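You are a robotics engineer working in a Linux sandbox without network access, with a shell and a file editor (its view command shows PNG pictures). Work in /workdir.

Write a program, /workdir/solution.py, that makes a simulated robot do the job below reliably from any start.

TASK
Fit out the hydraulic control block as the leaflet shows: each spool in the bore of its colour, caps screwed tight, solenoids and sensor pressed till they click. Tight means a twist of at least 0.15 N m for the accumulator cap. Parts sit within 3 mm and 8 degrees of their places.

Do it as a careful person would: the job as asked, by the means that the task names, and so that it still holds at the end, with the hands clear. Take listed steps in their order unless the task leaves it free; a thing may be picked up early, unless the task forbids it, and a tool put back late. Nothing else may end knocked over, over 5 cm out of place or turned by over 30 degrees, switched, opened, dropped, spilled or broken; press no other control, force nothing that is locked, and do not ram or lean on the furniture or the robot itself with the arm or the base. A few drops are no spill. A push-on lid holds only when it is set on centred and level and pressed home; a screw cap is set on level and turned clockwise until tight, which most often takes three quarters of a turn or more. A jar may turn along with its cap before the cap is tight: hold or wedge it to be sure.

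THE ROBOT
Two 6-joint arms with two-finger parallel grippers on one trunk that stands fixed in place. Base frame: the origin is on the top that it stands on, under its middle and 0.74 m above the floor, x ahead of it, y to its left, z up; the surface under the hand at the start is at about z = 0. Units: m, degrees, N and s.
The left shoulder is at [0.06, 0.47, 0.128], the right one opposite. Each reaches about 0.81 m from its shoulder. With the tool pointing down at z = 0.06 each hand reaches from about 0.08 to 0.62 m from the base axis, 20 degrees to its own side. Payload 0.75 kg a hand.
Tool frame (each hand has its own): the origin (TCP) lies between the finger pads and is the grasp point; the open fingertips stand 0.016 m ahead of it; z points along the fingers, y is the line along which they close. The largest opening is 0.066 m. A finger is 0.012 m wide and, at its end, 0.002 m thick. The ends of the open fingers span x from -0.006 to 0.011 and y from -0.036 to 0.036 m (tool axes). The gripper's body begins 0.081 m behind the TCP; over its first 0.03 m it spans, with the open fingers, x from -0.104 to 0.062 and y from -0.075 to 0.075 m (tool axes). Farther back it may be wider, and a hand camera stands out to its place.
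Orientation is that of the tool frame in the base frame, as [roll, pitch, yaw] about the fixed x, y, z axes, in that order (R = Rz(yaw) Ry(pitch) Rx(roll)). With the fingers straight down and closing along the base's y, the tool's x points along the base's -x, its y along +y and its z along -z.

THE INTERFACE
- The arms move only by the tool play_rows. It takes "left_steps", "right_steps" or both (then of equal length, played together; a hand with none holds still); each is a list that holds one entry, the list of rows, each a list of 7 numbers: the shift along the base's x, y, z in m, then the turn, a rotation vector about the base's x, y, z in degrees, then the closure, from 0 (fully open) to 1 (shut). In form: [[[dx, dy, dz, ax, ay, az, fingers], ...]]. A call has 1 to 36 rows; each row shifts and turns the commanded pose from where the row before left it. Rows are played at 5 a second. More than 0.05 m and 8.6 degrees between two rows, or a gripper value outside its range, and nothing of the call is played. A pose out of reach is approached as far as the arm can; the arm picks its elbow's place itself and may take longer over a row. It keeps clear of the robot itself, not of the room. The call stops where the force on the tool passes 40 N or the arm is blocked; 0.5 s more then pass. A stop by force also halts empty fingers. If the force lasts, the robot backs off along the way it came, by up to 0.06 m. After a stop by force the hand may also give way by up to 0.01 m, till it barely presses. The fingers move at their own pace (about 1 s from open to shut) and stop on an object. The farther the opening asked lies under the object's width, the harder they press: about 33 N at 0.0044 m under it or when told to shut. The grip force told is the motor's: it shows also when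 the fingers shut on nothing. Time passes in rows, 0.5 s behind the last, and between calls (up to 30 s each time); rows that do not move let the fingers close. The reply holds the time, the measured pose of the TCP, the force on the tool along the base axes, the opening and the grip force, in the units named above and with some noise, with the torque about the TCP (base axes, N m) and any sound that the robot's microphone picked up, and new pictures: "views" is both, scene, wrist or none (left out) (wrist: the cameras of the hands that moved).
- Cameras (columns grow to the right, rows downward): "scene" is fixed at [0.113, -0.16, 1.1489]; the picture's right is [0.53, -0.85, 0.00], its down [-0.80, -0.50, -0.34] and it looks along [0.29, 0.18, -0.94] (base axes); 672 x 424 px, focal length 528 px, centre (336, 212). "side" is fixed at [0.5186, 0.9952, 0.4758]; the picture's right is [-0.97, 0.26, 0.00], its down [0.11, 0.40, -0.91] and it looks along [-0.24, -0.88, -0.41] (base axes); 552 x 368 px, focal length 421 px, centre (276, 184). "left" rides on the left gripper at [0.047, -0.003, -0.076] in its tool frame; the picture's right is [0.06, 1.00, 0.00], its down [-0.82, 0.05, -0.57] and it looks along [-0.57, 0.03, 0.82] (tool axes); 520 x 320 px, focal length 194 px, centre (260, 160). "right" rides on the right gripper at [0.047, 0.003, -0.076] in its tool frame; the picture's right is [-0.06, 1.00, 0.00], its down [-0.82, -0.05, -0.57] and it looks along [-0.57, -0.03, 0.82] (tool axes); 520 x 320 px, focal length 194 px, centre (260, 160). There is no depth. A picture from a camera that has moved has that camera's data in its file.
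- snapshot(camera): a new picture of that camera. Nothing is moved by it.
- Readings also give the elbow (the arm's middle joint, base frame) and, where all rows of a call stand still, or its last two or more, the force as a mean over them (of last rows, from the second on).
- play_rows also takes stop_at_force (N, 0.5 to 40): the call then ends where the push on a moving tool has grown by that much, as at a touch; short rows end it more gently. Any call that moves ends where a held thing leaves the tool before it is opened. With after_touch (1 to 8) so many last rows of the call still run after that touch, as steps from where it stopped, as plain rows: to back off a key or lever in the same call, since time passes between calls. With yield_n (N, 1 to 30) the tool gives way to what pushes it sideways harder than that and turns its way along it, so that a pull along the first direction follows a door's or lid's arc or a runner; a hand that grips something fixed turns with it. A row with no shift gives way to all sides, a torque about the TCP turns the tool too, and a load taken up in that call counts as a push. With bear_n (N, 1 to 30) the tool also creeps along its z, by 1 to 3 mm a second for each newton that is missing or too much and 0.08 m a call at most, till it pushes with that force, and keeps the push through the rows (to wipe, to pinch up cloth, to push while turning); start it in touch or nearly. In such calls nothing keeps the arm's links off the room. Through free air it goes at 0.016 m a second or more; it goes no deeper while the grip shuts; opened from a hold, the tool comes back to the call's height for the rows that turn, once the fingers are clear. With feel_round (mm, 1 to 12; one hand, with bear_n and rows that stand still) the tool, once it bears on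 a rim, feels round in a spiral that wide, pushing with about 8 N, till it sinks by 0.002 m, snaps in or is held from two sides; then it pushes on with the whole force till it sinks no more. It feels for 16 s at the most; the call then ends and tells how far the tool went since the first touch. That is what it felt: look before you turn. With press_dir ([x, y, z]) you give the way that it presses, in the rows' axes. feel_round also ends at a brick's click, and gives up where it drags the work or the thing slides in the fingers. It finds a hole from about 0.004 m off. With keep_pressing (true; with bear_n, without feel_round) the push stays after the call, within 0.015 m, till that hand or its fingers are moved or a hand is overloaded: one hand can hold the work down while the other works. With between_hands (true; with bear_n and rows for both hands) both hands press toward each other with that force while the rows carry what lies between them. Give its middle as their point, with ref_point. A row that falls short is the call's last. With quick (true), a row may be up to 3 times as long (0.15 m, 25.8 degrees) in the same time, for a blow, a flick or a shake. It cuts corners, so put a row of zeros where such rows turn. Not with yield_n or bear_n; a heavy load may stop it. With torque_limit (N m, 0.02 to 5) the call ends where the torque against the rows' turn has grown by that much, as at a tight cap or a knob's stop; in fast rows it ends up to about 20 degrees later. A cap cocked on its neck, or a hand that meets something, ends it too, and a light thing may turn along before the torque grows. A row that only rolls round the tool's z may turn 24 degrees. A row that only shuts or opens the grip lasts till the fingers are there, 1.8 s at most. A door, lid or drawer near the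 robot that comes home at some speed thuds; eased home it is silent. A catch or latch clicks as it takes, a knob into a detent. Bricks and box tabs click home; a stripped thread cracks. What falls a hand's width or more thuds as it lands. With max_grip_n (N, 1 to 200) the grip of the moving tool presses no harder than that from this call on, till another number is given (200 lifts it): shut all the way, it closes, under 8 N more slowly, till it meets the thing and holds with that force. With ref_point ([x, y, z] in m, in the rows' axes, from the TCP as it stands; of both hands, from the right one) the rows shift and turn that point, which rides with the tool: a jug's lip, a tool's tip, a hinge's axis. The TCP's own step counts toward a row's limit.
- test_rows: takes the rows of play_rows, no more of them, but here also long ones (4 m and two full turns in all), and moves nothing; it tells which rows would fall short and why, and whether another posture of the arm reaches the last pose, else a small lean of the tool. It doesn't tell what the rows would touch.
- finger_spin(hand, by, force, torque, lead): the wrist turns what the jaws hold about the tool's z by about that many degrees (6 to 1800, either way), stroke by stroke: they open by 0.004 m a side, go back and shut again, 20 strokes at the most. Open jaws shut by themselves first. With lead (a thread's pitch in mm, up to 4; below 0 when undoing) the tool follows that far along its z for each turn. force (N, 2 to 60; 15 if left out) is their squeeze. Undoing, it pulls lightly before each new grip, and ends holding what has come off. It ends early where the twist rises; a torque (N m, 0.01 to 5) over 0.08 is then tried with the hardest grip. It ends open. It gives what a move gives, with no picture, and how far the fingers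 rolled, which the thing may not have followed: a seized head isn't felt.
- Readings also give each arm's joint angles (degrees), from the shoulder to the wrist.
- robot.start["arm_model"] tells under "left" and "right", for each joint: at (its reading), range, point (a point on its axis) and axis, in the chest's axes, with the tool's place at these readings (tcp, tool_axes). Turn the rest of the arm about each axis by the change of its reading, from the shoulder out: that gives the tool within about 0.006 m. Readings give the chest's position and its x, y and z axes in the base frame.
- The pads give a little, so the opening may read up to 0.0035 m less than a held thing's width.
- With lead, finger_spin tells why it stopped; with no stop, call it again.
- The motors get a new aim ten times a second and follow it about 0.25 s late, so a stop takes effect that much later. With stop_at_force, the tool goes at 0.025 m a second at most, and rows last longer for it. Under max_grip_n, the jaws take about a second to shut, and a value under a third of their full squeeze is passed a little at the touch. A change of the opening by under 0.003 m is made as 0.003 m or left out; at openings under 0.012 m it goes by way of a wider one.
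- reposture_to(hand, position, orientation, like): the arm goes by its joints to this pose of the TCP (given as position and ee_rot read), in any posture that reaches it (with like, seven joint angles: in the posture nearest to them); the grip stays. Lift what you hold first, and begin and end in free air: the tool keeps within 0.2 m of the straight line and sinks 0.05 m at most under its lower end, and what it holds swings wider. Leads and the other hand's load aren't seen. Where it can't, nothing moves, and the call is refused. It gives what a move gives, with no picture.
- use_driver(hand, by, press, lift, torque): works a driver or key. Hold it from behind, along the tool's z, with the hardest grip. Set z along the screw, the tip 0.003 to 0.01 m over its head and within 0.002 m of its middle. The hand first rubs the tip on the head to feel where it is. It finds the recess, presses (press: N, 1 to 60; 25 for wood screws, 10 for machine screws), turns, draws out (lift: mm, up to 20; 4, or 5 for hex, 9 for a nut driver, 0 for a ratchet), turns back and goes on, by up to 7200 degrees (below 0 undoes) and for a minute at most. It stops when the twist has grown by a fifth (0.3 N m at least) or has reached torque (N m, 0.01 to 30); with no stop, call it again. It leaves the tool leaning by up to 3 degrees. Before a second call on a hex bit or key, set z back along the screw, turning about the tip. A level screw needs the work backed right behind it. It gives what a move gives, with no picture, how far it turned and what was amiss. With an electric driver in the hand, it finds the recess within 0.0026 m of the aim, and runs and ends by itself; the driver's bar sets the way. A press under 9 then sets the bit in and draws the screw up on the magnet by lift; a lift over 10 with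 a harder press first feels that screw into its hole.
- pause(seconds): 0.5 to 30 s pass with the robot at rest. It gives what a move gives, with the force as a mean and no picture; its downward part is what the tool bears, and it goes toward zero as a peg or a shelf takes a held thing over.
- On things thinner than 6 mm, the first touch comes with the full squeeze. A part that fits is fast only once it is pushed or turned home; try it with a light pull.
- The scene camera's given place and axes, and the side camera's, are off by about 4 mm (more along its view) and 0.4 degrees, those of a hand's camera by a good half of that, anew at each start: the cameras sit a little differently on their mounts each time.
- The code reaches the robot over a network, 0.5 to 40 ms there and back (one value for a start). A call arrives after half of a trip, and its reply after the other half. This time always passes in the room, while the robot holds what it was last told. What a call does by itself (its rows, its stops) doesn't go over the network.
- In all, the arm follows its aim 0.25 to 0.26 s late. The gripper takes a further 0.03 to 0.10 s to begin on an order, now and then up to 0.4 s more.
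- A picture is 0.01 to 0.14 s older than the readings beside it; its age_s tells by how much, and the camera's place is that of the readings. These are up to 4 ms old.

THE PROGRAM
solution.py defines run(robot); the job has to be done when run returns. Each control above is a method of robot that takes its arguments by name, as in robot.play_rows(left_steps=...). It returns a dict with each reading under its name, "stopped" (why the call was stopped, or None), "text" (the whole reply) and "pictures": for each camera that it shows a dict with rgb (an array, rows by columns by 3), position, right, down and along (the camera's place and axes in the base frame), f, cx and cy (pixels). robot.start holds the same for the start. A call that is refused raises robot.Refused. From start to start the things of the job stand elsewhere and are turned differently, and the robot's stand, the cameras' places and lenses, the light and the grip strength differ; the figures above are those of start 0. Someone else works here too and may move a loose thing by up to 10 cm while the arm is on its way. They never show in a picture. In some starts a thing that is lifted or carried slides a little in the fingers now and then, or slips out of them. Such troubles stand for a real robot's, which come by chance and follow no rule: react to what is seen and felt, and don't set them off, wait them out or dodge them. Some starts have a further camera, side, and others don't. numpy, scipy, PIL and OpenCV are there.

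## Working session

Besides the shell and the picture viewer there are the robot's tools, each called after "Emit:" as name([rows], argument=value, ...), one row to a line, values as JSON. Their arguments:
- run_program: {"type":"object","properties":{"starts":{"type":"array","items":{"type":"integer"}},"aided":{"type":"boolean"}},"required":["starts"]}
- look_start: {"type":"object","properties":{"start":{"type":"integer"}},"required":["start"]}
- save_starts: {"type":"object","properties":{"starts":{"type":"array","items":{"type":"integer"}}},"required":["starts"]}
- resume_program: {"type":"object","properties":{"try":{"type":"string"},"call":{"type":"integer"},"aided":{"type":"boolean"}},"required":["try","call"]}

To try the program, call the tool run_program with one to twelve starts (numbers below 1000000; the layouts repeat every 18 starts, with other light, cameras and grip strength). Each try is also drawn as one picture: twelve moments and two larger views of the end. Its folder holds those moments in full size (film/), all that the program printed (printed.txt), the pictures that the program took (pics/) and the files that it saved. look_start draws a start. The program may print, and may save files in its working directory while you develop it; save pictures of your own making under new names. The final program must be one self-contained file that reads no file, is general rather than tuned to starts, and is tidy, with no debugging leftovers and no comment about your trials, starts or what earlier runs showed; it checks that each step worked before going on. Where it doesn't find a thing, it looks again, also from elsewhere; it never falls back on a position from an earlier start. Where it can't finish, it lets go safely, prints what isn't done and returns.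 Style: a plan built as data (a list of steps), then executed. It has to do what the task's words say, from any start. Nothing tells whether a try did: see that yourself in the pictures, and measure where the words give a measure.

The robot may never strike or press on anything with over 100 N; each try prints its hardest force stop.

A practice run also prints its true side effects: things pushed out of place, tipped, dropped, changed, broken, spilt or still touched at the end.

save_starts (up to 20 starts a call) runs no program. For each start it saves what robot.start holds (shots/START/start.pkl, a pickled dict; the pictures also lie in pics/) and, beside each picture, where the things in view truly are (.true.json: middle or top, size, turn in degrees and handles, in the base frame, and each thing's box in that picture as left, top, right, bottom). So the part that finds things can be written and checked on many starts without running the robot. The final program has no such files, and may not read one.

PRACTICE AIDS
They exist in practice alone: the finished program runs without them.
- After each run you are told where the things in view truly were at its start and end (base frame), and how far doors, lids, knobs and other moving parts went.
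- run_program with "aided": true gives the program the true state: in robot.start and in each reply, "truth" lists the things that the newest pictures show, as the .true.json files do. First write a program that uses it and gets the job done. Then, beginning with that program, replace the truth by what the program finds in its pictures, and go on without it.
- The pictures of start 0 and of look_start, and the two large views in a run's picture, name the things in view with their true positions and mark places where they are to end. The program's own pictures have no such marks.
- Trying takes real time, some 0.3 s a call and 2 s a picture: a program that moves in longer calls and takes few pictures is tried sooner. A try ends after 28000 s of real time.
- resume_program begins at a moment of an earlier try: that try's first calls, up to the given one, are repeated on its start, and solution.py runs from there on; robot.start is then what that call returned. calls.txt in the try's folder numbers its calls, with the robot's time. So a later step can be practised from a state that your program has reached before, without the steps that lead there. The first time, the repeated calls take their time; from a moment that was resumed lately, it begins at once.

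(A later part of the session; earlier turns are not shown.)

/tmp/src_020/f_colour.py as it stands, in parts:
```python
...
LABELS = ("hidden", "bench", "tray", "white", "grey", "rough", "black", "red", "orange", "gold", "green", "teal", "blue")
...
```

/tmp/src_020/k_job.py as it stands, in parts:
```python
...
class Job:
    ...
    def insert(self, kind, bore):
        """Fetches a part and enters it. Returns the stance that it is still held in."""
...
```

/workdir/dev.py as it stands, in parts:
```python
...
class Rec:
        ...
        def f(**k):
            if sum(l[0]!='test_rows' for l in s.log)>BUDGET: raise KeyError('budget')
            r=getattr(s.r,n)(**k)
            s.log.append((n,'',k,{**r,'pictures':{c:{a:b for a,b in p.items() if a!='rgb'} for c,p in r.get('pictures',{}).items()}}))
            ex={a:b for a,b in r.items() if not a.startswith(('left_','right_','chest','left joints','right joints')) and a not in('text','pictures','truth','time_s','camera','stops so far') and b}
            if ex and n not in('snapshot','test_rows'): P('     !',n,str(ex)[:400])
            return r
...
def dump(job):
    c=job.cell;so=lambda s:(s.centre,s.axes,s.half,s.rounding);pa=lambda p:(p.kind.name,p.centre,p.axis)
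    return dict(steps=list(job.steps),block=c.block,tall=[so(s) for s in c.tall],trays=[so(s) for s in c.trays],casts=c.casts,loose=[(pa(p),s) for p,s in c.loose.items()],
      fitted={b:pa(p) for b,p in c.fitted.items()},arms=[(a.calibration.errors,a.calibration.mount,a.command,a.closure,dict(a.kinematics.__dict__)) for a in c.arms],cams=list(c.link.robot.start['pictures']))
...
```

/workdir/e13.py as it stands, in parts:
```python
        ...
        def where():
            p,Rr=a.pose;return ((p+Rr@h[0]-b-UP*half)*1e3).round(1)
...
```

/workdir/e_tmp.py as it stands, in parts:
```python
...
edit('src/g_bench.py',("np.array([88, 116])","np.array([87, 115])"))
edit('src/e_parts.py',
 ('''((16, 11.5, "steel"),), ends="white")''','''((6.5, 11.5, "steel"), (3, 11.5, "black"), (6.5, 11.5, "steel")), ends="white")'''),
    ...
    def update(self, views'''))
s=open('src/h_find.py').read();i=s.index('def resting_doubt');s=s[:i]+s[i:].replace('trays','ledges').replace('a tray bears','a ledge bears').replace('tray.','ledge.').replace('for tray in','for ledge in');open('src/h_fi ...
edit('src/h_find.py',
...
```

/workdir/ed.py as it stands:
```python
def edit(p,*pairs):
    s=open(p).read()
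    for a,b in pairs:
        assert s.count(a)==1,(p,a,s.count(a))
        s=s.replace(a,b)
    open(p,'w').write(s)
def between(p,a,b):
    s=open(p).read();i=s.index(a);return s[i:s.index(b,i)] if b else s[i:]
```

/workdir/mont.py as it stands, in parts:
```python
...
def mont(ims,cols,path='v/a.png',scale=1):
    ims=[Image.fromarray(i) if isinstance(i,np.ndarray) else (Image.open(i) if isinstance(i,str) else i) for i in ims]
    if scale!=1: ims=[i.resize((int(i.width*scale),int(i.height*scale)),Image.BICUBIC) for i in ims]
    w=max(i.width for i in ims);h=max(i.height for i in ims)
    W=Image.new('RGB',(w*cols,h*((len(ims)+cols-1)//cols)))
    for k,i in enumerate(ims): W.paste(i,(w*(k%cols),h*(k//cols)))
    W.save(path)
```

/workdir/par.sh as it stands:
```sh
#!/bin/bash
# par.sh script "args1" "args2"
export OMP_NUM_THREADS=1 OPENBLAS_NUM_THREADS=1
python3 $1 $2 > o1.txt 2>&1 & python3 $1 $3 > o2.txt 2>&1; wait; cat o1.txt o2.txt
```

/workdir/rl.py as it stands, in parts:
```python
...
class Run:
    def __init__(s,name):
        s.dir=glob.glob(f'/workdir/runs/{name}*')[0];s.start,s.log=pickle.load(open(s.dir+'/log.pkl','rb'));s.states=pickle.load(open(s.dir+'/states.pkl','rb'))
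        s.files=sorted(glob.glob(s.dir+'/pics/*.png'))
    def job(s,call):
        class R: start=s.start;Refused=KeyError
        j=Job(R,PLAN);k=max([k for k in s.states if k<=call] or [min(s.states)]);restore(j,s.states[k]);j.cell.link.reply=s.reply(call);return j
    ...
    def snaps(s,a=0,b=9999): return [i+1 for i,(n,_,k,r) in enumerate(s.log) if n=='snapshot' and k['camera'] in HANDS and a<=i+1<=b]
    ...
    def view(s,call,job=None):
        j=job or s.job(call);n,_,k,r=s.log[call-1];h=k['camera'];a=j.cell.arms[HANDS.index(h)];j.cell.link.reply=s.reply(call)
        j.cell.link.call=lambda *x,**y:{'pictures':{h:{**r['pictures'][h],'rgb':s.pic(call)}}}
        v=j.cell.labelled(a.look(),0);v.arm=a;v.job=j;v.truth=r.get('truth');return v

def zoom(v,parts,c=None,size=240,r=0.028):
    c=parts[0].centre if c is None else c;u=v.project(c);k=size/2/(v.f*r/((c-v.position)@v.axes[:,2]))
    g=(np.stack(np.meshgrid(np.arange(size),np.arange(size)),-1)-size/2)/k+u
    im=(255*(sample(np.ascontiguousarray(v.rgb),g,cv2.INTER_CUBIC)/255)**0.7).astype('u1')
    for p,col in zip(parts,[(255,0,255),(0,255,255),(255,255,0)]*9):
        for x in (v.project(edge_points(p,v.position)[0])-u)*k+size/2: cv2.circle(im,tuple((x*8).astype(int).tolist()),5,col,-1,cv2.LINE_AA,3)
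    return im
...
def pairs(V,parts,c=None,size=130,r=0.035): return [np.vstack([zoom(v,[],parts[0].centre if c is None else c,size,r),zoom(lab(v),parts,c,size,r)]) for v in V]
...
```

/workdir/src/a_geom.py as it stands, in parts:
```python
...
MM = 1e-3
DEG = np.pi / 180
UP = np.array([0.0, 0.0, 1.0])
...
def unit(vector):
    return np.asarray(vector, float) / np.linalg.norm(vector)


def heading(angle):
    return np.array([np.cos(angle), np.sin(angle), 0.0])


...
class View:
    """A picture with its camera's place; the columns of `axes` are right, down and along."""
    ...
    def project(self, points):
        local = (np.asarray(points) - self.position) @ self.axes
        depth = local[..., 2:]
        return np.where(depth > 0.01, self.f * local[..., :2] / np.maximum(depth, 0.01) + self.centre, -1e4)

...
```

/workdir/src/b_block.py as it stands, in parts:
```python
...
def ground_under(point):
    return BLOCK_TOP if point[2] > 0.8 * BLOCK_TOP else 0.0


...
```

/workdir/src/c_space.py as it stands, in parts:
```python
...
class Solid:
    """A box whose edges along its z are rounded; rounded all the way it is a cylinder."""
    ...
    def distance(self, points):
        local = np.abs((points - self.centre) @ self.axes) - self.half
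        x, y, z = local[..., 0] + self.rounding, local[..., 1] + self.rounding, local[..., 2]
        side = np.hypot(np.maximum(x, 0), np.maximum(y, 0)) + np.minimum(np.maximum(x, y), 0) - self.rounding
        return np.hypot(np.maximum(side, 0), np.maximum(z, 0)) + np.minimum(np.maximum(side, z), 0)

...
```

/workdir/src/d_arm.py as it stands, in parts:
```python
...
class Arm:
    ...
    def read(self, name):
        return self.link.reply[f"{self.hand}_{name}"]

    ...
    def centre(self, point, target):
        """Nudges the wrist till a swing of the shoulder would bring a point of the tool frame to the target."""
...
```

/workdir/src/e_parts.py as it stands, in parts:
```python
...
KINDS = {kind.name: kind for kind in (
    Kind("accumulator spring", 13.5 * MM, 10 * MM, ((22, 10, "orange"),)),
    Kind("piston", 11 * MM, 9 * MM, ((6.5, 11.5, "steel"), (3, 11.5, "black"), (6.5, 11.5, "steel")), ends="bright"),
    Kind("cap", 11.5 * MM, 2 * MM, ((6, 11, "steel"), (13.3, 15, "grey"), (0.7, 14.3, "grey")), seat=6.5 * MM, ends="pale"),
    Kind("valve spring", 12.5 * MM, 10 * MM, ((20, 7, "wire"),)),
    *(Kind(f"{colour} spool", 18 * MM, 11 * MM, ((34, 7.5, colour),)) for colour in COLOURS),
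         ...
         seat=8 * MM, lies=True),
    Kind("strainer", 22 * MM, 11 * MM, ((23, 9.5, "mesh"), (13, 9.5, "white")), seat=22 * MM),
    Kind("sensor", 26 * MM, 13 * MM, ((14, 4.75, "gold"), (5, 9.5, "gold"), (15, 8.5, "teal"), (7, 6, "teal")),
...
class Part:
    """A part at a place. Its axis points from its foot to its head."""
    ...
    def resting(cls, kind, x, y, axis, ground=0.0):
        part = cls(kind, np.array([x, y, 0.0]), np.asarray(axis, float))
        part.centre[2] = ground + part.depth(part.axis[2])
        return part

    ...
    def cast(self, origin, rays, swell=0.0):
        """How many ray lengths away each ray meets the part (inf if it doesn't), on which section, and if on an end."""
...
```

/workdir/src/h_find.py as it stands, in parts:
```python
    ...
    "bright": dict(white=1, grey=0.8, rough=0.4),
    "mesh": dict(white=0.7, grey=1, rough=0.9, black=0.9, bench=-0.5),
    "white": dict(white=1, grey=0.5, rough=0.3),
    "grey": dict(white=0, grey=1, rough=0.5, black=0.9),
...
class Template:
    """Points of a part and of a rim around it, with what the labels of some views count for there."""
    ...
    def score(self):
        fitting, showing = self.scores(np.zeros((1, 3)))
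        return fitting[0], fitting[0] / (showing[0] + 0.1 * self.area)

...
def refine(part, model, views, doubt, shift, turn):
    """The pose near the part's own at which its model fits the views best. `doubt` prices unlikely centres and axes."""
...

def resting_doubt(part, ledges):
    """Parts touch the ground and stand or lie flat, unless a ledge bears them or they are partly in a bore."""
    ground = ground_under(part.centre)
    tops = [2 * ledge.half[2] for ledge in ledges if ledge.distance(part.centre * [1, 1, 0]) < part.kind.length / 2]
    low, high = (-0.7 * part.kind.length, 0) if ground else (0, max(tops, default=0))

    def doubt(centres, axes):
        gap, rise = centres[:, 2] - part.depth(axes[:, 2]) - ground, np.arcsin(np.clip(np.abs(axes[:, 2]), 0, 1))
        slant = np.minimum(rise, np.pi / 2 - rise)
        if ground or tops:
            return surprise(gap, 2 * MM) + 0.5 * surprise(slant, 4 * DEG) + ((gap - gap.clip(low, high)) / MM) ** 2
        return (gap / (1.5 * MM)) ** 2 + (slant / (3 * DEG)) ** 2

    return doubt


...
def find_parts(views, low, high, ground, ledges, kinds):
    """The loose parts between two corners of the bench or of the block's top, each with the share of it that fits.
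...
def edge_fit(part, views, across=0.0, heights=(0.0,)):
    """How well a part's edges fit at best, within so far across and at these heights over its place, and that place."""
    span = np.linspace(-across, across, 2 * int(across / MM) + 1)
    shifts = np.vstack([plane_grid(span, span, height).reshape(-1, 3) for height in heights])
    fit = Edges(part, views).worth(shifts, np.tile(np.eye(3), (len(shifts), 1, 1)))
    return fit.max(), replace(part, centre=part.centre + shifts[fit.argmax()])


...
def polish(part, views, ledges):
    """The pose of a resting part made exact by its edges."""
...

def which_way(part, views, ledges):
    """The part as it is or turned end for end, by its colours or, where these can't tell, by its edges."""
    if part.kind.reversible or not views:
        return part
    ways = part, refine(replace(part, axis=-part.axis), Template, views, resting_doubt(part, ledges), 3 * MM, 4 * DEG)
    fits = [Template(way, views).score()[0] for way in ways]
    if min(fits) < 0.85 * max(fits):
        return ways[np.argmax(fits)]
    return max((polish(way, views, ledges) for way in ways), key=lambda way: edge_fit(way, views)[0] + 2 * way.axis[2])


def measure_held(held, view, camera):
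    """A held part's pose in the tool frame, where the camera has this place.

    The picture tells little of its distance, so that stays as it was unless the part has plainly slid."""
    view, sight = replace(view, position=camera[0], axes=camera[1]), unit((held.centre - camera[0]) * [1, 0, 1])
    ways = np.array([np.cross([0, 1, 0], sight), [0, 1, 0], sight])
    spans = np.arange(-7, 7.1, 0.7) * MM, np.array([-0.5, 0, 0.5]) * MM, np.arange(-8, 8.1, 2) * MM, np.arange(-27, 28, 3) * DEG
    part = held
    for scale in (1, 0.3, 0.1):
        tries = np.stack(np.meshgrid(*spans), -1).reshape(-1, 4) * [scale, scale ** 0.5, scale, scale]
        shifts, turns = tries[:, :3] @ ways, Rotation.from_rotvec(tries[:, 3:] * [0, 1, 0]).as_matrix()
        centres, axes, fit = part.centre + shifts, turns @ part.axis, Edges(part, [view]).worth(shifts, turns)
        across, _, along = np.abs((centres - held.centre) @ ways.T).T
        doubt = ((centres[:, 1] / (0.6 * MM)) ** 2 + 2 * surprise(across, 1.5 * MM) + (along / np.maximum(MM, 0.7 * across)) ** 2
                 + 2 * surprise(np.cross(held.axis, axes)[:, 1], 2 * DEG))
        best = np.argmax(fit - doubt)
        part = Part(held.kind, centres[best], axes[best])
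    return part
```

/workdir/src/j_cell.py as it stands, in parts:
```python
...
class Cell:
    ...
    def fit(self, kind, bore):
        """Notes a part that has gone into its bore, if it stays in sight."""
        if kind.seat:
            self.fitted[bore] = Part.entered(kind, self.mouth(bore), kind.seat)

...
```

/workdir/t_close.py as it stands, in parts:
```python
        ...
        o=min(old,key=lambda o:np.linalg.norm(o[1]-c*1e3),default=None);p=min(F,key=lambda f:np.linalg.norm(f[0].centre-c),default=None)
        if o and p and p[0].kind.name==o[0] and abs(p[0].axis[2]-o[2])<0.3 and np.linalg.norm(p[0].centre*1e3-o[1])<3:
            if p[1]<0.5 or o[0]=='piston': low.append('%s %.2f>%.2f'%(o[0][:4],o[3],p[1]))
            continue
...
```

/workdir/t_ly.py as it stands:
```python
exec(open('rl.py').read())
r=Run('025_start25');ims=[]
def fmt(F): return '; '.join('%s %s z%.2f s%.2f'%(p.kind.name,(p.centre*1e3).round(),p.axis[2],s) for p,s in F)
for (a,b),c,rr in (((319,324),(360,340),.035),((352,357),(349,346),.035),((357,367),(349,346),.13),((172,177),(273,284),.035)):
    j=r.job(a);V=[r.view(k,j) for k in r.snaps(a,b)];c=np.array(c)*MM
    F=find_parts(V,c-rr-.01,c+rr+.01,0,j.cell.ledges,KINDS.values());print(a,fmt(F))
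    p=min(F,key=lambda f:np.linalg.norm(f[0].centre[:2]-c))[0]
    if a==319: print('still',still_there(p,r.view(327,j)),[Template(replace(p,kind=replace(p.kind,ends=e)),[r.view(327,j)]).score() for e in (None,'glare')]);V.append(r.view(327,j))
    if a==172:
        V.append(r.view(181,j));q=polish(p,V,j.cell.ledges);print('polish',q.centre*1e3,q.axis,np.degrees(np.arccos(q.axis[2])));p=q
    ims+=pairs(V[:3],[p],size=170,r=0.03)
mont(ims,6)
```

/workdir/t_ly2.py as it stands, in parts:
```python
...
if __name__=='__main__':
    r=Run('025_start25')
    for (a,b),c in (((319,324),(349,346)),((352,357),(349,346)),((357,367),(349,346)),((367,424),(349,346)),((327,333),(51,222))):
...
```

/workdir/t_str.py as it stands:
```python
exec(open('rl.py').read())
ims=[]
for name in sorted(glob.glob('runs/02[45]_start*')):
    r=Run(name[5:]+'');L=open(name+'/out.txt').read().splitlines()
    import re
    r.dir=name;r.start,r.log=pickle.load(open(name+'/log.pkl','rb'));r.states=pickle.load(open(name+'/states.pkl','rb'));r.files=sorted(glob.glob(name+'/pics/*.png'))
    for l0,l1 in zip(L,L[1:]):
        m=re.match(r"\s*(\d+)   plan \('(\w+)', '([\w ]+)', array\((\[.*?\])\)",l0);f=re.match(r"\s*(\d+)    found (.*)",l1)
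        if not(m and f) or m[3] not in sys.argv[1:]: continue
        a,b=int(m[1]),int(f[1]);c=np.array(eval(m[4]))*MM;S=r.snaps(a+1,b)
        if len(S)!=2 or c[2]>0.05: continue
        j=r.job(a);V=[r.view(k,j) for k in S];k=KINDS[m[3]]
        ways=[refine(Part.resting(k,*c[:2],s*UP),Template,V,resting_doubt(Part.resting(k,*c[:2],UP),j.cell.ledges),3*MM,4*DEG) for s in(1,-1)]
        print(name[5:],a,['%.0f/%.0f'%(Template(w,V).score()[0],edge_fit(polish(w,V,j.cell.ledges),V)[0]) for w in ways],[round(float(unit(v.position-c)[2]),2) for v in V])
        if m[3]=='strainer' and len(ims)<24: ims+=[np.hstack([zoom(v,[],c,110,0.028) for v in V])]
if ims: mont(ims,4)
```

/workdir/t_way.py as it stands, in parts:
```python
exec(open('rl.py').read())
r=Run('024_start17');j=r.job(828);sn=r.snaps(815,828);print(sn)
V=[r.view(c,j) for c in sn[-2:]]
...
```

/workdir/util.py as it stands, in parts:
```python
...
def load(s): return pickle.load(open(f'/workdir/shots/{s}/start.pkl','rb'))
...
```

View /workdir/v/a.png

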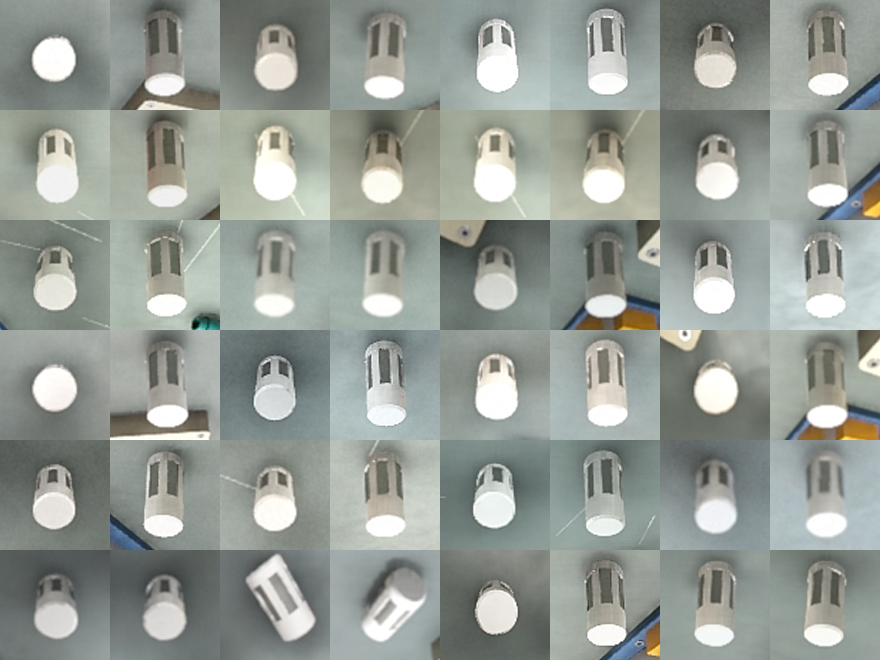

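```bash
cd /workdir && sed -n "/'put in', 'strainer'/,/push down/p" runs/025_start30/out.txt | grep -v down | cut -c1-200 | head -20;  sed -n "/'put in', 'strainer'/,/push down/p" runs/024_start13/out.txt | grep -v down | cut -c1-200 | head -20; cat > t_str2.py <<'EOF'
exec(open('rl.py').read())
import re
k=KINDS['strainer'];H=[];SET=[]
for name in sorted(glob.glob('runs/02[45]_start*')):
    r=Run(name[5:]+'');L=open(name+'/out.txt').read().splitlines()
    r.dir=name;r.start,r.log=pickle.load(open(name+'/log.pkl','rb'));r.states=pickle.load(open(name+'/states.pkl','rb'));r.files=sorted(glob.glob(name+'/pics/*.png'))
    for l0,l1 in zip(L,L[1:]):
        m=re.match(r"\s*(\d+)   plan \('(\w+)', '([\w ]+)', array\((\[.*?\])\)",l0);f=re.match(r"\s*(\d+)    found (.*)",l1)
        if not(m and f) or m[3]!='strainer': continue
        a,b=int(m[1]),int(f[1]);c=np.array(eval(m[4]))*MM;S=r.snaps(a+1,b)
        if len(S)!=2 or c[2]>0.05: continue
        j=r.job(a);V=[r.view(q,j) for q in S]
        for v in V: v.job=v.arm=None
        SET.append((name[5:],a,c,V,j.cell.ledges))
        if c[2]<0.013: continue
        p=Part.resting(k,*c[:2],UP);p=edge_fit(p,V,5*MM)[1];p=polish(p,V,j.cell.ledges)
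        for v in V:
            px=np.stack(np.meshgrid(np.arange(520),np.arange(320)),-1).reshape(-1,2);u=v.project(p.centre);px=px[np.abs(px-u).max(1)<70]
            rays=v.rays(px);far,sec,end=p.cast(v.position,rays,-0.7*MM);ok=np.isfinite(far);l=v.labels[px[:,1],px[:,0]];z=(v.position+rays*np.where(ok,far,0)[:,None]-p.centre)@p.axis+k.length/2
            H.append([np.bincount(l[ok&m_],minlength=13)[:7] for m_ in (~end&(z<.004),~end&(z>.004)&(z<.0225),~end&(z>.0235),end)])
H=np.array(H).sum(0);print(LABELS[:7]);print(H/H.sum(1,keepdims=True))
pickle.dump([(n,a,c,[(v.rgb,v.position,v.axes,v.f,v.centre,v.hand,v.joints,v.gap,v.free,v.labels) for v in V],[(s.centre,s.axes,s.half,s.rounding) for s in le]) for n,a,c,V,le in SET],open('/tmp/str.pkl','wb'))
EOF
python3 t_str2.py
```

```text
 796 == ('put in', 'strainer', 'strainer') t1686 real2252
 796   plan ('right', 'strainer', array([454., -68.,  18.]), -10.0, np.float64(0.6), None)
 801    found strainer [454. -68.  18.] z-1.00 s0.76
 801   plan ('right', 'strainer', array([454., -68.,  18.]), -130.0, np.float64(16.3), array([ 0.46, -0.26,  0.01]))
 806   grip: polish [ 0.09 -0.11 -0.37] miss [-0.22 -0.64  1.49]
 810   held [ 2.5  -0.   12.96] -129.8 -> [ 2.31  0.16 12.87] -129.2 true [ 2.76 -1.23 12.55] tilt 90 (mine 89)
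 813   plan ('right', 'strainer', array([ 460., -260.,   10.]), -38.0, np.float64(5.0), None)
 818    found strainer [ 456. -261.   10.] z-0.00 s0.70
 818   plan ('right', 'strainer', array([ 456., -261.,   10.]), -52.0, np.float64(7.7), None)
 823   grip: polish [0.37 0.46 0.32] miss [0.53 1.06 0.25]
 827   held [-2.57 -0.   17.06] -51.2 -> [-1.93  0.12 16.72] -50.6 true [-2.22 -0.06 17.09] tilt 1 (mine 1)
 827   enter 0.0 0.0
 837   truth True [('oil strainer', [0.1, -0.5, -4.0], 0)]
 952 == ('put in', 'strainer', 'strainer') t1988 real2935
 952   plan ('right', 'strainer', array([ 527., -328.,   19.]), -0.0, np.float64(4.5), array([0.24, 0.06, 0.02]))
 958    found strainer [ 526. -327.   19.] z1.00 s0.72
 958   plan ('right', 'strainer', array([ 526., -327.,   19.]), -0.0, np.float64(4.5), array([0.24, 0.06, 0.02]))
 962   grip: polish [ 0.09 -0.    0.19] miss [ 1.13  0.66 -0.42]
 966   held [ 4.36 -0.   19.47] -0.1 -> [ 3.79  0.27 19.21] 0.2 fit 36 true [ 2.73 -3.73 19.36] tilt 1 (mine 0)
 969   plan ('left', 'strainer', array([240.,  60.,  18.]), -20.0, np.float64(0.2), None)
 975    found strainer [239.  62.  18.] z-1.00 s0.63
 975   plan None
1036    found strainer [240.  61.  18.] z1.00 s0.72; sensor [480. -19.   9.] z0.00 s0.70; cap [ 77. 345.  15.] z-0.02 s0.39
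1036   plan ('left', 'strainer', array([240.,  61.,  18.]), -20.0, np.float64(0.2), None)
1041    found strainer [240.  62.  18.] z1.00 s0.59
1045    found 
1055    found cap [ 646. -530.   10.] z1.00 s0.57
1055   plan ('left', 'strainer', array([240.,  62.,  18.]), -20.0, np.float64(0.2), None)
1060   grip: polish [-0.39  0.24  0.39] miss [0.56 0.87 0.19]
1064   held [ 0.13 -0.   19.2 ] -20.1 -> [-0.17  0.   19.5 ] -20.1 fit 57 true [-1.78  3.6  18.39] tilt 0 (mine 0)
1072   truth [('oil strainer', [5.0, -1.0, -4.0], 0)]
1079    found 
1079    on top [] [('shift solenoid', [0.407, 0.175, 0.095], 0), ('shift solenoid', [0.407, 0.075, 0.095], 0), ('shift solenoid', [0.407, 0.125, 0.095], 0)]
('hidden', 'bench', 'tray', 'white', 'grey', 'rough', 'black')
[[0.   0.09 0.   0.   0.44 0.47 0.01]
 [0.   0.03 0.   0.01 0.4  0.4  0.16]
 [0.05 0.02 0.   0.15 0.74 0.04 0.  ]
 [0.07 0.   0.   0.75 0.14 0.04 0.  ]]
```

```bash
cd /workdir && cat > t_str3.py <<'EOF'
exec(open('rl.py').read())
o=[]
for n,a,c,V,le in pickle.load(open('/tmp/str.pkl','rb')):
    V=[View(*v) for v in V];le=[Solid(*s) for s in le]
    F=find_parts(V,c[:2]-.02,c[:2]+.02,0,le,KINDS.values());p,s=min(F,key=lambda f:np.linalg.norm(f[0].centre-c))
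    w=refine(replace(p,axis=-p.axis),Template,V,resting_doubt(p,le),3*MM,4*DEG)
    o.append('%s z%.0f s%.2f r%.2f'%(p.kind.name[:4],p.axis[2],s,Template(w,V).score()[0]/Template(p,V).score()[0]))
print('; '.join(o))
EOF
python3 t_str3.py; cat > /tmp/e1.py <<'EOF'
import sys;sys.path.insert(0,'/workdir')
from ed import *
edit('src/h_find.py',('''"mesh": dict(white=0.7, grey=1, rough=0.9, black=0.9, bench=-0.5),
    "white": dict(white=1, grey=0.5, rough=0.3),''','''"mesh": dict(white=0.3, grey=0.7, rough=1, black=1, bench=-0.5),
    "white": dict(white=1, grey=1, rough=0),'''))
edit('src/e_parts.py',('(13, 9.5, "white")), seat=22 * MM)','(13, 9.5, "white")), seat=22 * MM, ends="bright")'))
EOF
python3 /tmp/e1.py; python3 t_str3.py
```

```text
stra z1 s0.61 r0.82; stra z1 s0.72 r0.92; stra z1 s0.70 r0.83; stra z1 s0.71 r0.96; stra z1 s0.72 r0.81; stra z-1 s0.64 r0.65; stra z1 s0.61 r0.90; stra z1 s0.71 r0.95; stra z1 s0.71 r0.88; stra z1 s0.69 r0.98; stra z1 s0.73 r0.85; stra z1 s0.73 r1.01; pist z1 s0.50 r1.00; stra z1 s0.71 r0.86; stra z1 s0.76 r0.85; stra z1 s0.68 r0.94; stra z1 s0.75 r0.91; stra z1 s0.74 r0.91; stra z1 s0.67 r0.97; stra z1 s0.69 r0.89; stra z-1 s0.76 r0.81; stra z0 s0.68 r0.88; stra z1 s0.73 r0.93; stra z-1 s0.69 r1.07
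stra z1 s0.67 r0.77; stra z1 s0.79 r0.84; stra z1 s0.77 r0.73; stra z1 s0.80 r0.82; stra z1 s0.77 r0.80; stra z1 s0.59 r0.84; stra z1 s0.67 r0.84; stra z1 s0.77 r0.91; stra z1 s0.81 r0.78; stra z1 s0.73 r0.93; stra z1 s0.77 r0.82; stra z1 s0.82 r0.85; stra z1 s0.53 r0.81; stra z1 s0.77 r0.77; stra z1 s0.82 r0.84; stra z1 s0.72 r0.97; stra z1 s0.79 r0.82; stra z1 s0.84 r0.82; stra z1 s0.70 r0.97; stra z1 s0.78 r0.85; stra z1 s0.77 r0.90; stra z-0 s0.71 r1.02; stra z1 s0.80 r0.87; stra z-1 s0.77 r1.17
```

```bash
cd /workdir && cat > /tmp/e1.py <<'EOF'
import sys;sys.path.insert(0,'/workdir')
from ed import *
edit('src/h_find.py',('''"white": dict(white=1, grey=1, rough=0),''','''"white": dict(white=1, grey=0.9, rough=-0.2, black=-0.6),'''))
edit('src/e_parts.py',('((23, 9.5, "mesh"), (13, 9.5, "white")), seat=22 * MM, ends="bright")','((1, 9.5, "bright"), (22, 9.5, "mesh"), (12, 9.5, "white"), (1, 9.5, "bright")),\n         seat=22 * MM)'))
EOF
python3 /tmp/e1.py; python3 t_str3.py; python3 t_str.py cap strainer | cut -c5- | tr '\n' ';' | tr -d "'"
```

```text
stra z1 s0.63 r0.83; stra z1 s0.77 r0.84; stra z1 s0.74 r0.75; stra z1 s0.77 r0.80; stra z1 s0.74 r0.82; stra z1 s0.60 r0.86; stra z1 s0.69 r0.85; stra z1 s0.77 r0.85; stra z1 s0.77 r0.79; stra z1 s0.69 r0.94; stra z1 s0.74 r0.82; stra z1 s0.78 r0.85; stra z1 s0.50 r0.79; stra z1 s0.74 r0.79; stra z1 s0.79 r0.88; stra z1 s0.72 r0.97; stra z1 s0.77 r0.83; stra z1 s0.79 r0.82; stra z1 s0.68 r0.89; stra z1 s0.77 r0.85; stra z1 s0.76 r0.90; stra z-0 s0.56 r0.93; stra z1 s0.78 r0.83; stra z1 s0.74 r0.91
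start0 248 [621/35, 589/21] [0.87, 0.58];start0 260 [636/34, 603/21] [0.86, 0.58];start0 332 [735/39, 668/23] [0.86, 0.88];start0 343 [640/39, 611/23] [0.98, 0.58];start0 366 [649/39, 605/22] [0.98, 0.57];start0 832 [339/49, 287/48] [0.99, 0.57];start10 223 [687/43, 652/32] [0.98, 0.57];start10 290 [655/42, 597/23] [0.86, 0.57];start10 1202 [517/46, 429/44] [0.89, 0.57];start11 223 [693/47, 647/32] [0.99, 0.57];start11 301 [619/44, 590/26] [0.99, 0.57];start11 943 [550/42, 401/40] [0.86, 0.56];start12 239 [718/41, 634/21] [0.87, 0.87];start12 305 [642/43, 575/25] [0.87, 0.58];start12 852 [534/46, 469/45] [0.9, 0.57];start13 244 [694/39, 632/25] [0.98, 0.57];start13 310 [659/39, 609/24] [0.86, 0.56];start13 952 [537/43, 445/44] [0.87, 0.58];start13 969 [364/44, 335/39] [0.87, 0.86];start13 1036 [471/43, 397/39] [0.87, 0.86];start14 268 [726/29, 655/17] [0.87, 0.87];start14 349 [684/39, 639/24] [0.57, 0.98];start15 220 [621/34, 587/24] [0.99, 0.58];start15 286 [693/37, 635/22] [0.87, 0.57];start15 726 [525/43, 453/41] [0.9, 0.57];start16 260 [640/42, 574/24] [0.98, 0.57];start16 328 [680/35, 607/19] [0.86, 0.86];start16 893 [553/40, 436/37] [0.9, 0.57];start17 315 [710/42, 665/25] [0.86, 0.56];start17 384 [689/43, 624/22] [0.86, 0.86];start17 1170 [522/37, 516/38] [0.57, 0.57];start2 250 [689/42, 646/25] [0.98, 0.57];start2 826 [424/46, 360/44] [0.9, 0.57];start8 261 [654/38, 613/26] [0.99, 0.58];start8 330 [701/39, 620/21] [0.86, 0.87];start8 1077 [565/40, 488/41] [0.87, 0.58];start9 259 [683/39, 599/19] [0.86, 0.86];start9 326 [449/54, 415/31] [0.87, 0.57];start9 910 [263/49, 216/48] [0.99, 0.57];start18 277 [619/47, 582/34] [0.99, 0.57];start18 336 [659/40, 584/21] [0.87, 0.87];start18 362 [637/39, 616/23] [0.98, 0.58];start18 870 [530/45, 406/45] [0.89, 0.57];start19 260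 [675/43, 622/29] [0.99, 0.57];start19 322 [729/40, 667/24] [0.86, 0.86];start19 749 [560/44, 489/41] [0.89, 0.57];start20 249 [664/44, 623/30] [0.98, 0.57];start20 410 [740/39, 662/25] [0.9, 0.98];start20 894 [340/45, 322/45] [0.98, 0.57];start21 290 [644/38, 583/22] [0.98, 0.57];start21 351 [614/39, 571/25] [0.99, 0.58];start21 897 [557/48, 458/46] [0.9, 0.58];start22 236 [644/35, 603/21] [0.85, 0.57];start22 304 [499/51, 454/31] [0.86, 0.57];start22 965 [576/44, 475/43] [0.89, 0.56];start23 219 [597/46, 563/29] [0.57, 0.57];start23 276 [728/36, 658/19] [0.87, 0.87];start24 233 [695/39, 644/31] [0.57, 0.99];start24 317 [663/46, 596/24] [0.89, 0.56];start24 825 [483/49, 415/47] [0.89, 0.57];start26 259 [705/33, 657/20] [0.86, 0.57];start26 338 [783/38, 691/23] [0.86, 0.86];start26 927 [563/38, 460/37] [0.86, 0.58];start30 257 [752/41, 686/21] [0.86, 0.86];start30 322 [712/39, 678/24] [0.87, 0.57];start30 796 [473/51, 413/45] [0.9, 0.9];start30 813 [102/22, 59/21] [0.98, 0.57];start32 274 [690/32, 626/19] [0.86, 0.86];start32 356 [636/36, 576/19] [0.98, 0.56];start32 1266 [485/50, 406/51] [0.98, 0.56];start35 227 [666/36, 625/27] [0.99, 0.57];start35 238 [616/40, 588/22] [0.86, 0.57];start35 297 [683/40, 602/23] [0.86, 0.86];start35 773 [569/40, 496/42] [0.57, 0.57];
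```

```bash
cd /workdir && cat > t_str4.py <<'EOF'
exec(open('rl.py').read())
ims=[]
for n,a,c,V,le in pickle.load(open('/tmp/str.pkl','rb')):
    if (n,a) not in(('025_start30',813),('024_start17',1170),('025_start20',894)): continue
    V=[View(*v) for v in V];le=[Solid(*s) for s in le]
    F=find_parts(V,c[:2]-.02,c[:2]+.02,0,le,KINDS.values());p,s=min(F,key=lambda f:np.linalg.norm(f[0].centre-c));p=polish(p,V,le)
    print(n,[Template(w,V).score() for w in(p,replace(p,axis=-p.axis))],[edge_fit(w,V)[0] for w in(p,replace(p,axis=-p.axis))]);ims+=pairs(V,[p],size=170,r=0.028)
mont(ims,6)
EOF
python3 t_str4.py
```

```text
024_start17 [(np.float64(545.7867705250577), np.float64(0.68305623543992)), (np.float64(494.6280937404182), np.float64(0.6190307678731879))] [np.float32(37.386723), np.float32(37.71621)]
025_start20 [(np.float64(334.12973354659), np.float64(0.7121415091794788)), (np.float64(314.62725389607874), np.float64(0.6705752434549692))] [np.float32(44.562702), np.float32(44.909573)]
025_start30 [(np.float64(430.4549738136633), np.float64(0.5560258239919085)), (np.float64(360.07646148435674), np.float64(0.4651167331698634))] [np.float32(42.588596), np.float32(39.155434)]
```

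View /workdir/v/a.png

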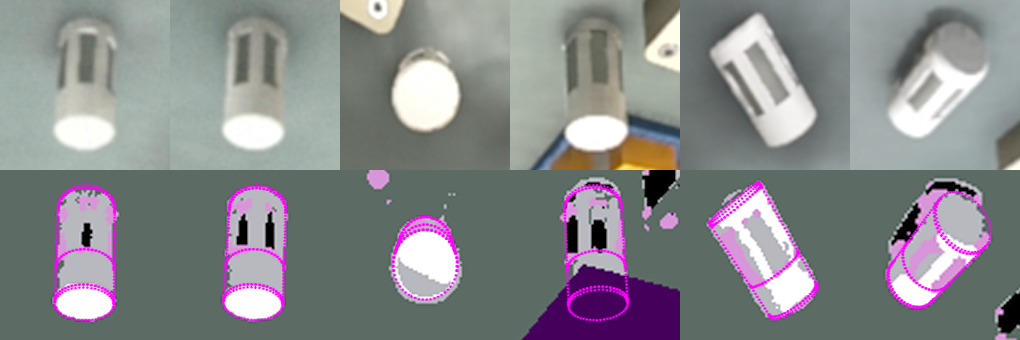

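```bash
cd /workdir && cat > /tmp/e1.py <<'EOF'
import sys;sys.path.insert(0,'/workdir')
from ed import *
edit('src/e_parts.py',('((1, 9.5, "bright"), (22, 9.5, "mesh"), (12, 9.5, "white"), (1, 9.5, "bright")),\n         seat=22 * MM)','((3, 9.5, "bright"), (20, 9.5, "mesh"), (13, 9.5, "white")), seat=22 * MM)'))
p='src/h_find.py'
edit(p,(between(p,'def which_way(','def measure_held('),'''def which_way(part, views, ledges):
    """The part as it is or turned end for end, whichever its colours and edges speak for. Upright is the likelier way."""
    if part.kind.reversible or not views:
        return part
    turned = refine(replace(part, axis=-part.axis), Template, views, resting_doubt(part, ledges), 3 * MM, 4 * DEG)
    return max((polish(way, views, ledges) for way in (part, turned)),
               key=lambda way: Template(way, views).score()[0] * edge_fit(way, views)[0] * (1 + 0.05 * way.axis[2]))


'''))
EOF
python3 /tmp/e1.py; python3 t_str3.py; sed -i "s/if p\[1\]<0.5 or o\[0\]=='piston'/if p[1]<0.5/; s/and abs(p\[0\].axis\[2\]-o\[2\])<0.3 and/and abs(p[0].axis[2]-o[2])<0.3 and np.isfinite(p[1]) and/" t_close.py; time ./par.sh t_close.py "025 18 19 20 21 22 23" "025 24 25 26 30 32 35"
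```

```text
stra z1 s0.62 r0.96; stra z1 s0.77 r0.86; stra z1 s0.73 r0.76; stra z1 s0.74 r0.87; stra z1 s0.73 r0.86; stra z1 s0.59 r0.83; stra z1 s0.69 r0.87; stra z1 s0.75 r0.90; stra z1 s0.77 r0.87; stra z1 s0.65 r1.03; stra z1 s0.71 r0.89; stra z1 s0.77 r0.89; pist z1 s0.50 r1.00; stra z1 s0.68 r0.83; stra z1 s0.79 r0.91; stra z1 s0.71 r0.98; stra z1 s0.74 r0.92; stra z1 s0.81 r0.85; stra z1 s0.66 r1.00; stra z1 s0.77 r0.97; stra z1 s0.79 r0.88; stra z-0 s0.59 r0.93; stra z1 s0.75 r0.92; stra z1 s0.70 r0.91
18 25 looks []
19 23 looks []
20 23 looks []
21 126 old None new None
21 26 looks []
22 124 old None new None
22 24 looks []
23 18 looks ['sole 0.42>0.48']
24 25 looks ['pist 0.40>0.44']
25 352 old ('valve spring', array([351., 350.,  10.]), 1.0, 0.41) new ('piston', array([350., 347.,  11.]), np.float64(0.0), np.float64(0.41))
25 6 looks []
26 641 old ('gold spool', array([536.,  42.,  15.]), 1.0, 0.87) new ('gold spool', array([534.,  38.,  17.]), np.float64(1.0), np.float64(0.84))
26 30 looks ['sole 0.49>0.48']
30 124 old None new None
30 796 old ('strainer', array([454., -68.,  18.]), -1.0, 0.76) new ('strainer', array([453., -68.,  17.]), np.float64(1.0), np.float64(0.79))
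30 25 looks ['sole 0.48>0.44']
32 124 old None new None
32 31 looks ['sole 0.49>0.50']
35 25 looks []
real	1m57.618s
user	3m35.008s
sys	0m15.329s
```

```bash
cd /workdir && cat > t_lean.py <<'EOF'
exec(open('rl.py').read())
r=Run('025_start25');ims=[]
a=172;j=r.job(a);V=[r.view(k,j) for k in r.snaps(172,181)];c=np.array((273,284))*MM
print([t for t in V[0].truth if 'piston' in t['name']])
p=find_parts(V[:2],c-.03,c+.03,0,j.cell.ledges,KINDS.values())[0][0]
print(p.centre,p.axis,edge_fit(polish(p,V,j.cell.ledges),V)[0]);R=[]
d=resting_doubt(p,j.cell.ledges)
for az in np.arange(0,360,60)*DEG:
    s=Part.resting(p.kind,*p.centre[:2],unit(UP+0.45*heading(az)));s=edge_fit(s,V,4*MM,(0,2*MM))[1];q=refine(s,Edges,V,d,MM,8*DEG);f=edge_fit(q,V)[0]
    print(round(az/DEG),q.centre*1e3,q.axis,np.degrees(np.arccos(q.axis[2])).round(),f,d(q.centre[None],q.axis[None]));R.append((f,q))
q=max(R,key=lambda x:x[0])[1]
mont([zoom(v,[],q.centre,260,0.025) for v in V]+[zoom(v,[q],q.centre,260,0.025) for v in V],3)
EOF
python3 t_lean.py; grep -ho '"name": "[a-z ]*"[^}]*"tilt": [1-8][0-9]*' shots/*/pics/*scene*.true.json shots/*/*.true.json 2>/dev/null | head -3; python3 - <<'EOF'
import json,glob
for s in range(18):
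    T={}
    for f in glob.glob(f'/workdir/shots/{s}/**/*.true.json',recursive=True):
        d=json.load(open(f));d=d if isinstance(d,list) else d.get('things',d)
        for t in d:
            if isinstance(t,dict) and 'tilt' in t and min(t['tilt']%90,90-t['tilt']%90)>3: T[t['name'],tuple(t.get('centre',()))]=t['tilt']
    if T: print(s,T)
EOF
```

```text
[{'name': 'accumulator piston', 'centre': [0.056, 0.223, 0.008], 'size': [0.023, 0.023, 0.016], 'yaw': -13.0, 'tilt': 0, 'foot_top_z': [0.0, 0.016]}, {'name': 'accumulator piston', 'centre': [0.277, 0.283, 0.012], 'size': [0.023, 0.023, 0.016], 'yaw': 100.0, 'tilt': 26, 'foot_top_z': [-0.001, 0.025]}]
[0.27 0.29 0.02] [-0.2   0.38  0.9 ] 38.65768
0 [272.56 284.98  20.67] [ 0.19 -0.19  0.96] 16.0 29.483065 [2.3]
60 [271.84 288.2   21.02] [-0.01  0.37  0.93] 22.0 24.72814 [2.77]
120 [268.9 288.8  22. ] [-0.19  0.41  0.89] 27.0 39.065033 [3.66]
180 [268.88 287.06  21.31] [-0.45  0.23  0.87] 30.0 27.008772 [3.35]
240 [270.42 284.89  20.41] [-0.3  -0.2   0.93] 21.0 28.609901 [2.55]
300 [271.05 283.94  20.12] [ 0.1  -0.26  0.96] 16.0 34.971897 [2.15]
"name": "shift solenoid", "centre": [0.479, -0.473, 0.017], "size": [0.028, 0.028, 0.053], "yaw": 21.0, "tilt": 108
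"name": "shift solenoid", "centre": [0.162, -0.217, 0.018], "size": [0.028, 0.028, 0.053], "yaw": -150.0, "tilt": 109
"name": "shift solenoid", "centre": [0.266, -0.37, 0.018], "size": [0.028, 0.028, 0.053], "yaw": -100.0, "tilt": 76
5 {('shift solenoid', (0.162, -0.217, 0.018)): 109, ('shift solenoid', (0.266, -0.37, 0.018)): 76}
7 {('accumulator piston', (0.277, 0.283, 0.012)): 26}
9 {('shift solenoid', (0.211, -0.238, 0.018)): 76}
16 {('shift solenoid', (0.479, -0.473, 0.017)): 108}
```

View /workdir/v/a.png

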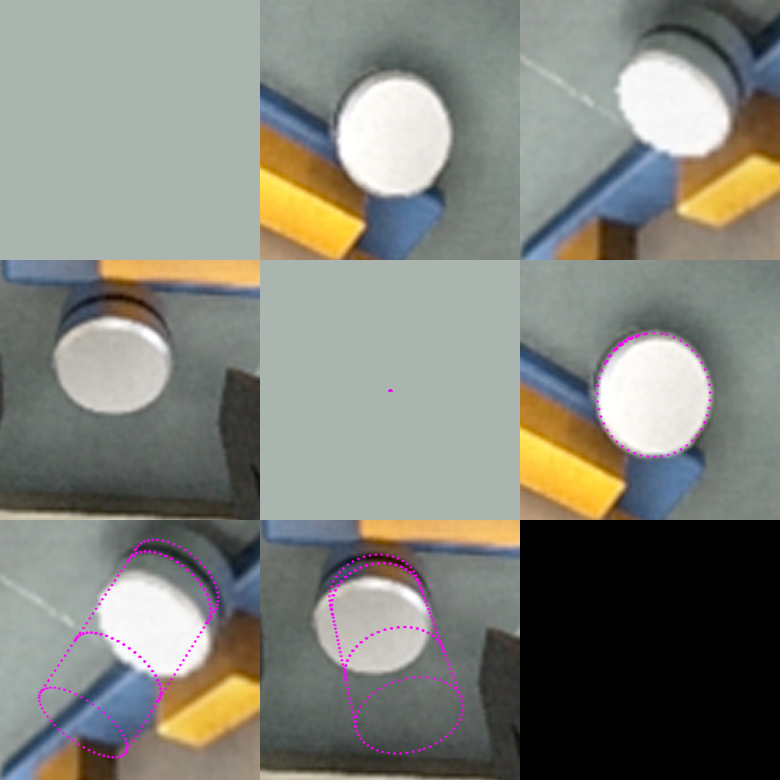

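```bash
cd /workdir && sed -i 's/r.snaps(172,181)/r.snaps(173,181)/' t_lean.py && python3 t_lean.py
```

```text
[{'name': 'accumulator piston', 'centre': [0.056, 0.223, 0.008], 'size': [0.023, 0.023, 0.016], 'yaw': -13.0, 'tilt': 0, 'foot_top_z': [0.0, 0.016]}, {'name': 'accumulator piston', 'centre': [0.277, 0.283, 0.012], 'size': [0.023, 0.023, 0.016], 'yaw': 100.0, 'tilt': 26, 'foot_top_z': [-0.001, 0.025]}]
[0.27 0.28 0.01] [0.   0.02 1.  ] 34.290993
0 [273.19 283.87   9.99] [-0.04 -0.06  1.  ] 4.0 36.645145 [2.48]
60 [273.1  283.79  10.09] [-0.05 -0.05  1.  ] 4.0 37.09084 [2.59]
120 [273.19 283.88  10.14] [-0.04 -0.07  1.  ] 5.0 38.104023 [3.03]
180 [273.12 283.79  10.38] [-0.03 -0.05  1.  ] 3.0 37.72718 [2.54]
240 [272.64 283.78  10.39] [-0.01 -0.    1.  ] 1.0 34.479755 [2.32]
300 [271.93 283.86  10.19] [ 0.04 -0.05  1.  ] 4.0 36.302116 [2.57]
```

View /workdir/v/a.png

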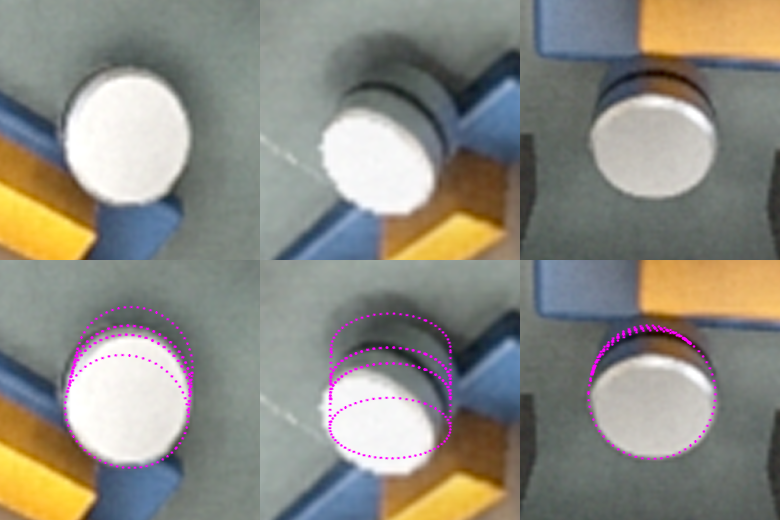

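```bash
cd /workdir && cat > t_lean2.py <<'EOF'
exec(open('rl.py').read())
r=Run('025_start25');ims=[]
a=172;j=r.job(a);V=[r.view(k,j) for k in r.snaps(173,181)];c=np.array((273,284))*MM
k=KINDS['piston'];R=[]
for t in (0,13,26,38):
  o=[]
  for az in np.arange(0,360,30)*DEG:
    s=Part.resting(k,*c,UP*np.cos(t*DEG)+np.sin(t*DEG)*heading(az));f,s=edge_fit(s,V,6*MM,np.arange(-3,4)*MM);o.append(round(float(f)));R.append((f,s))
  print(t,o)
f,q=max(R,key=lambda x:x[0]);print(f,q.centre*1e3,q.axis);d=resting_doubt(q,j.cell.ledges)
q=refine(q,Edges,V,d,MM,3*DEG);print(edge_fit(q,V)[0],q.centre*1e3,q.axis)
mont([zoom(v,[],q.centre,260,0.025) for v in V]+[zoom(v,[q],q.centre,260,0.025) for v in V],3)
EOF
python3 t_lean2.py
```

```text
0 [34, 34, 34, 34, 34, 34, 34, 34, 34, 34, 34, 34]
13 [35, 35, 36, 36, 38, 38, 36, 36, 36, 37, 36, 38]
26 [37, 35, 38, 41, 44, 40, 35, 33, 33, 33, 35, 35]
38 [35, 35, 34, 37, 43, 36, 36, 30, 26, 27, 27, 31]
44.255478 [273.   283.    11.23] [-0.22  0.38  0.9 ]
37.932545 [273.16 283.85  10.12] [-0.03 -0.06  1.  ]
```

View /workdir/v/a.png

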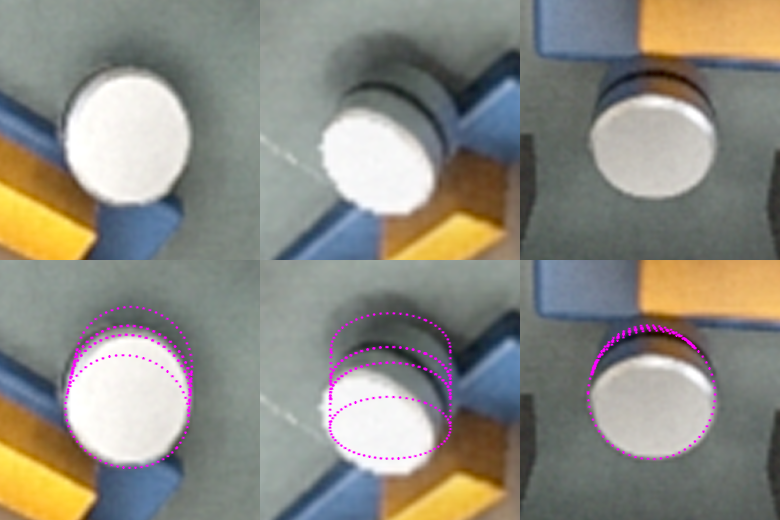

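```bash
cd /workdir && cat > /tmp/e1.py <<'EOF'
import sys;sys.path.insert(0,'/workdir')
from ed import *
p='src/h_find.py'
edit(p,(between(p,'def which_way(','def measure_held('),'''def which_way(part, views, ledges):
    """The part as it is, turned end for end or leaning on a ledge, whichever its colours and edges speak for."""
    ways = [part]
    if views and not part.kind.reversible:
        ways.append(refine(replace(part, axis=-part.axis), Template, views, resting_doubt(part, ledges), 3 * MM, 4 * DEG))
    if views and part.axis[2] > 0.9 and ledge_tops(part, ledges):
        slants = (Part.resting(part.kind, *part.centre[:2], unit(UP + 0.45 * heading(a))) for a in np.arange(0, 360, 30) * DEG)
        ways.append(max((edge_fit(slant, views, 4 * MM) for slant in slants), key=lambda fit: fit[0])[1])
    if len(ways) == 1:
        return part
    return max((polish(way, views, ledges) for way in ways),
               key=lambda way: Template(way, views).score()[0] * edge_fit(way, views)[0] * (1 + 0.05 * way.axis[2]))


'''),
('''def resting_doubt(part, ledges):''','''def ledge_tops(part, ledges):
    """The heights of the ledges that a part may touch."""
    reach = np.hypot(part.kind.length / 2, part.kind.radius)
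    return [2 * ledge.half[2] for ledge in ledges if ledge.distance(part.centre * [1, 1, 0]) < reach]


def resting_doubt(part, ledges):'''),
('''    ground = ground_under(part.centre)
    tops = [2 * ledge.half[2] for ledge in ledges if ledge.distance(part.centre * [1, 1, 0]) < part.kind.length / 2]
''','''    ground, tops = ground_under(part.centre), ledge_tops(part, ledges)
'''))
edit('t_close.py',("abs(p[0].axis[2]-o[2])<0.3","abs(np.arcsin(p[0].axis[2].clip(-1,1))-np.arcsin(o[2]))<0.16"))
EOF
python3 /tmp/e1.py; python3 t_ly.py;  time ./par.sh t_close.py "025 18 19 20 21 22 23" "025 24 25 26 30 32 35"
```

```text
319 piston [348. 346.  11.] z0.00 s0.56
still True [(np.float64(83.20652485616282), np.float64(0.1366566790220065)), (np.float64(139.16685590599525), np.float64(0.2285647717041847))]
352 piston [348. 346.  11.] z-0.00 s0.51
357 green spool [309. 458.  17.] z1.00 s0.87; red spool [370. 276.  18.] z1.00 s0.83; gold spool [336. 278.  17.] z1.00 s0.83; blue spool [324. 239.  18.] z1.00 s0.83; piston [349. 346.  11.] z0.01 s0.39
172 piston [273. 283.   8.] z1.00 s0.57
polish [273.04 283.32   8.59] [0.   0.01 1.  ] 0.63359376298426
18 25 looks []
19 781 old ('sensor', array([ 330., -137.,    9.]), 0.03, 0.56) new ('sensor', array([ 331., -137.,   10.]), np.float64(0.23), np.float64(0.63))
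19 23 looks []
20 23 looks []
21 126 old None new None
21 26 looks []
22 124 old None new None
22 24 looks []
23 631 old ('solenoid', array([ 265., -372.,   15.]), 0.06, 0.42) new ('solenoid', array([ 264., -373.,   17.]), np.float64(0.25), np.float64(0.48))
23 18 looks []
24 25 looks ['pist 0.40>0.44']
25 352 old ('valve spring', array([351., 350.,  10.]), 1.0, 0.41) new ('piston', array([350., 347.,  11.]), np.float64(0.0), np.float64(0.41))
25 6 looks []
26 641 old ('gold spool', array([536.,  42.,  15.]), 1.0, 0.87) new ('gold spool', array([534.,  38.,  17.]), np.float64(1.0), np.float64(0.84))
26 30 looks ['sole 0.49>0.48']
30 124 old None new None
30 796 old ('strainer', array([454., -68.,  18.]), -1.0, 0.76) new ('strainer', array([453., -68.,  17.]), np.float64(1.0), np.float64(0.79))
30 25 looks ['sole 0.48>0.44']
32 124 old None new None
32 31 looks ['sole 0.49>0.50']
35 25 looks []
real	2m11.955s
user	4m4.808s
sys	0m15.504s
```

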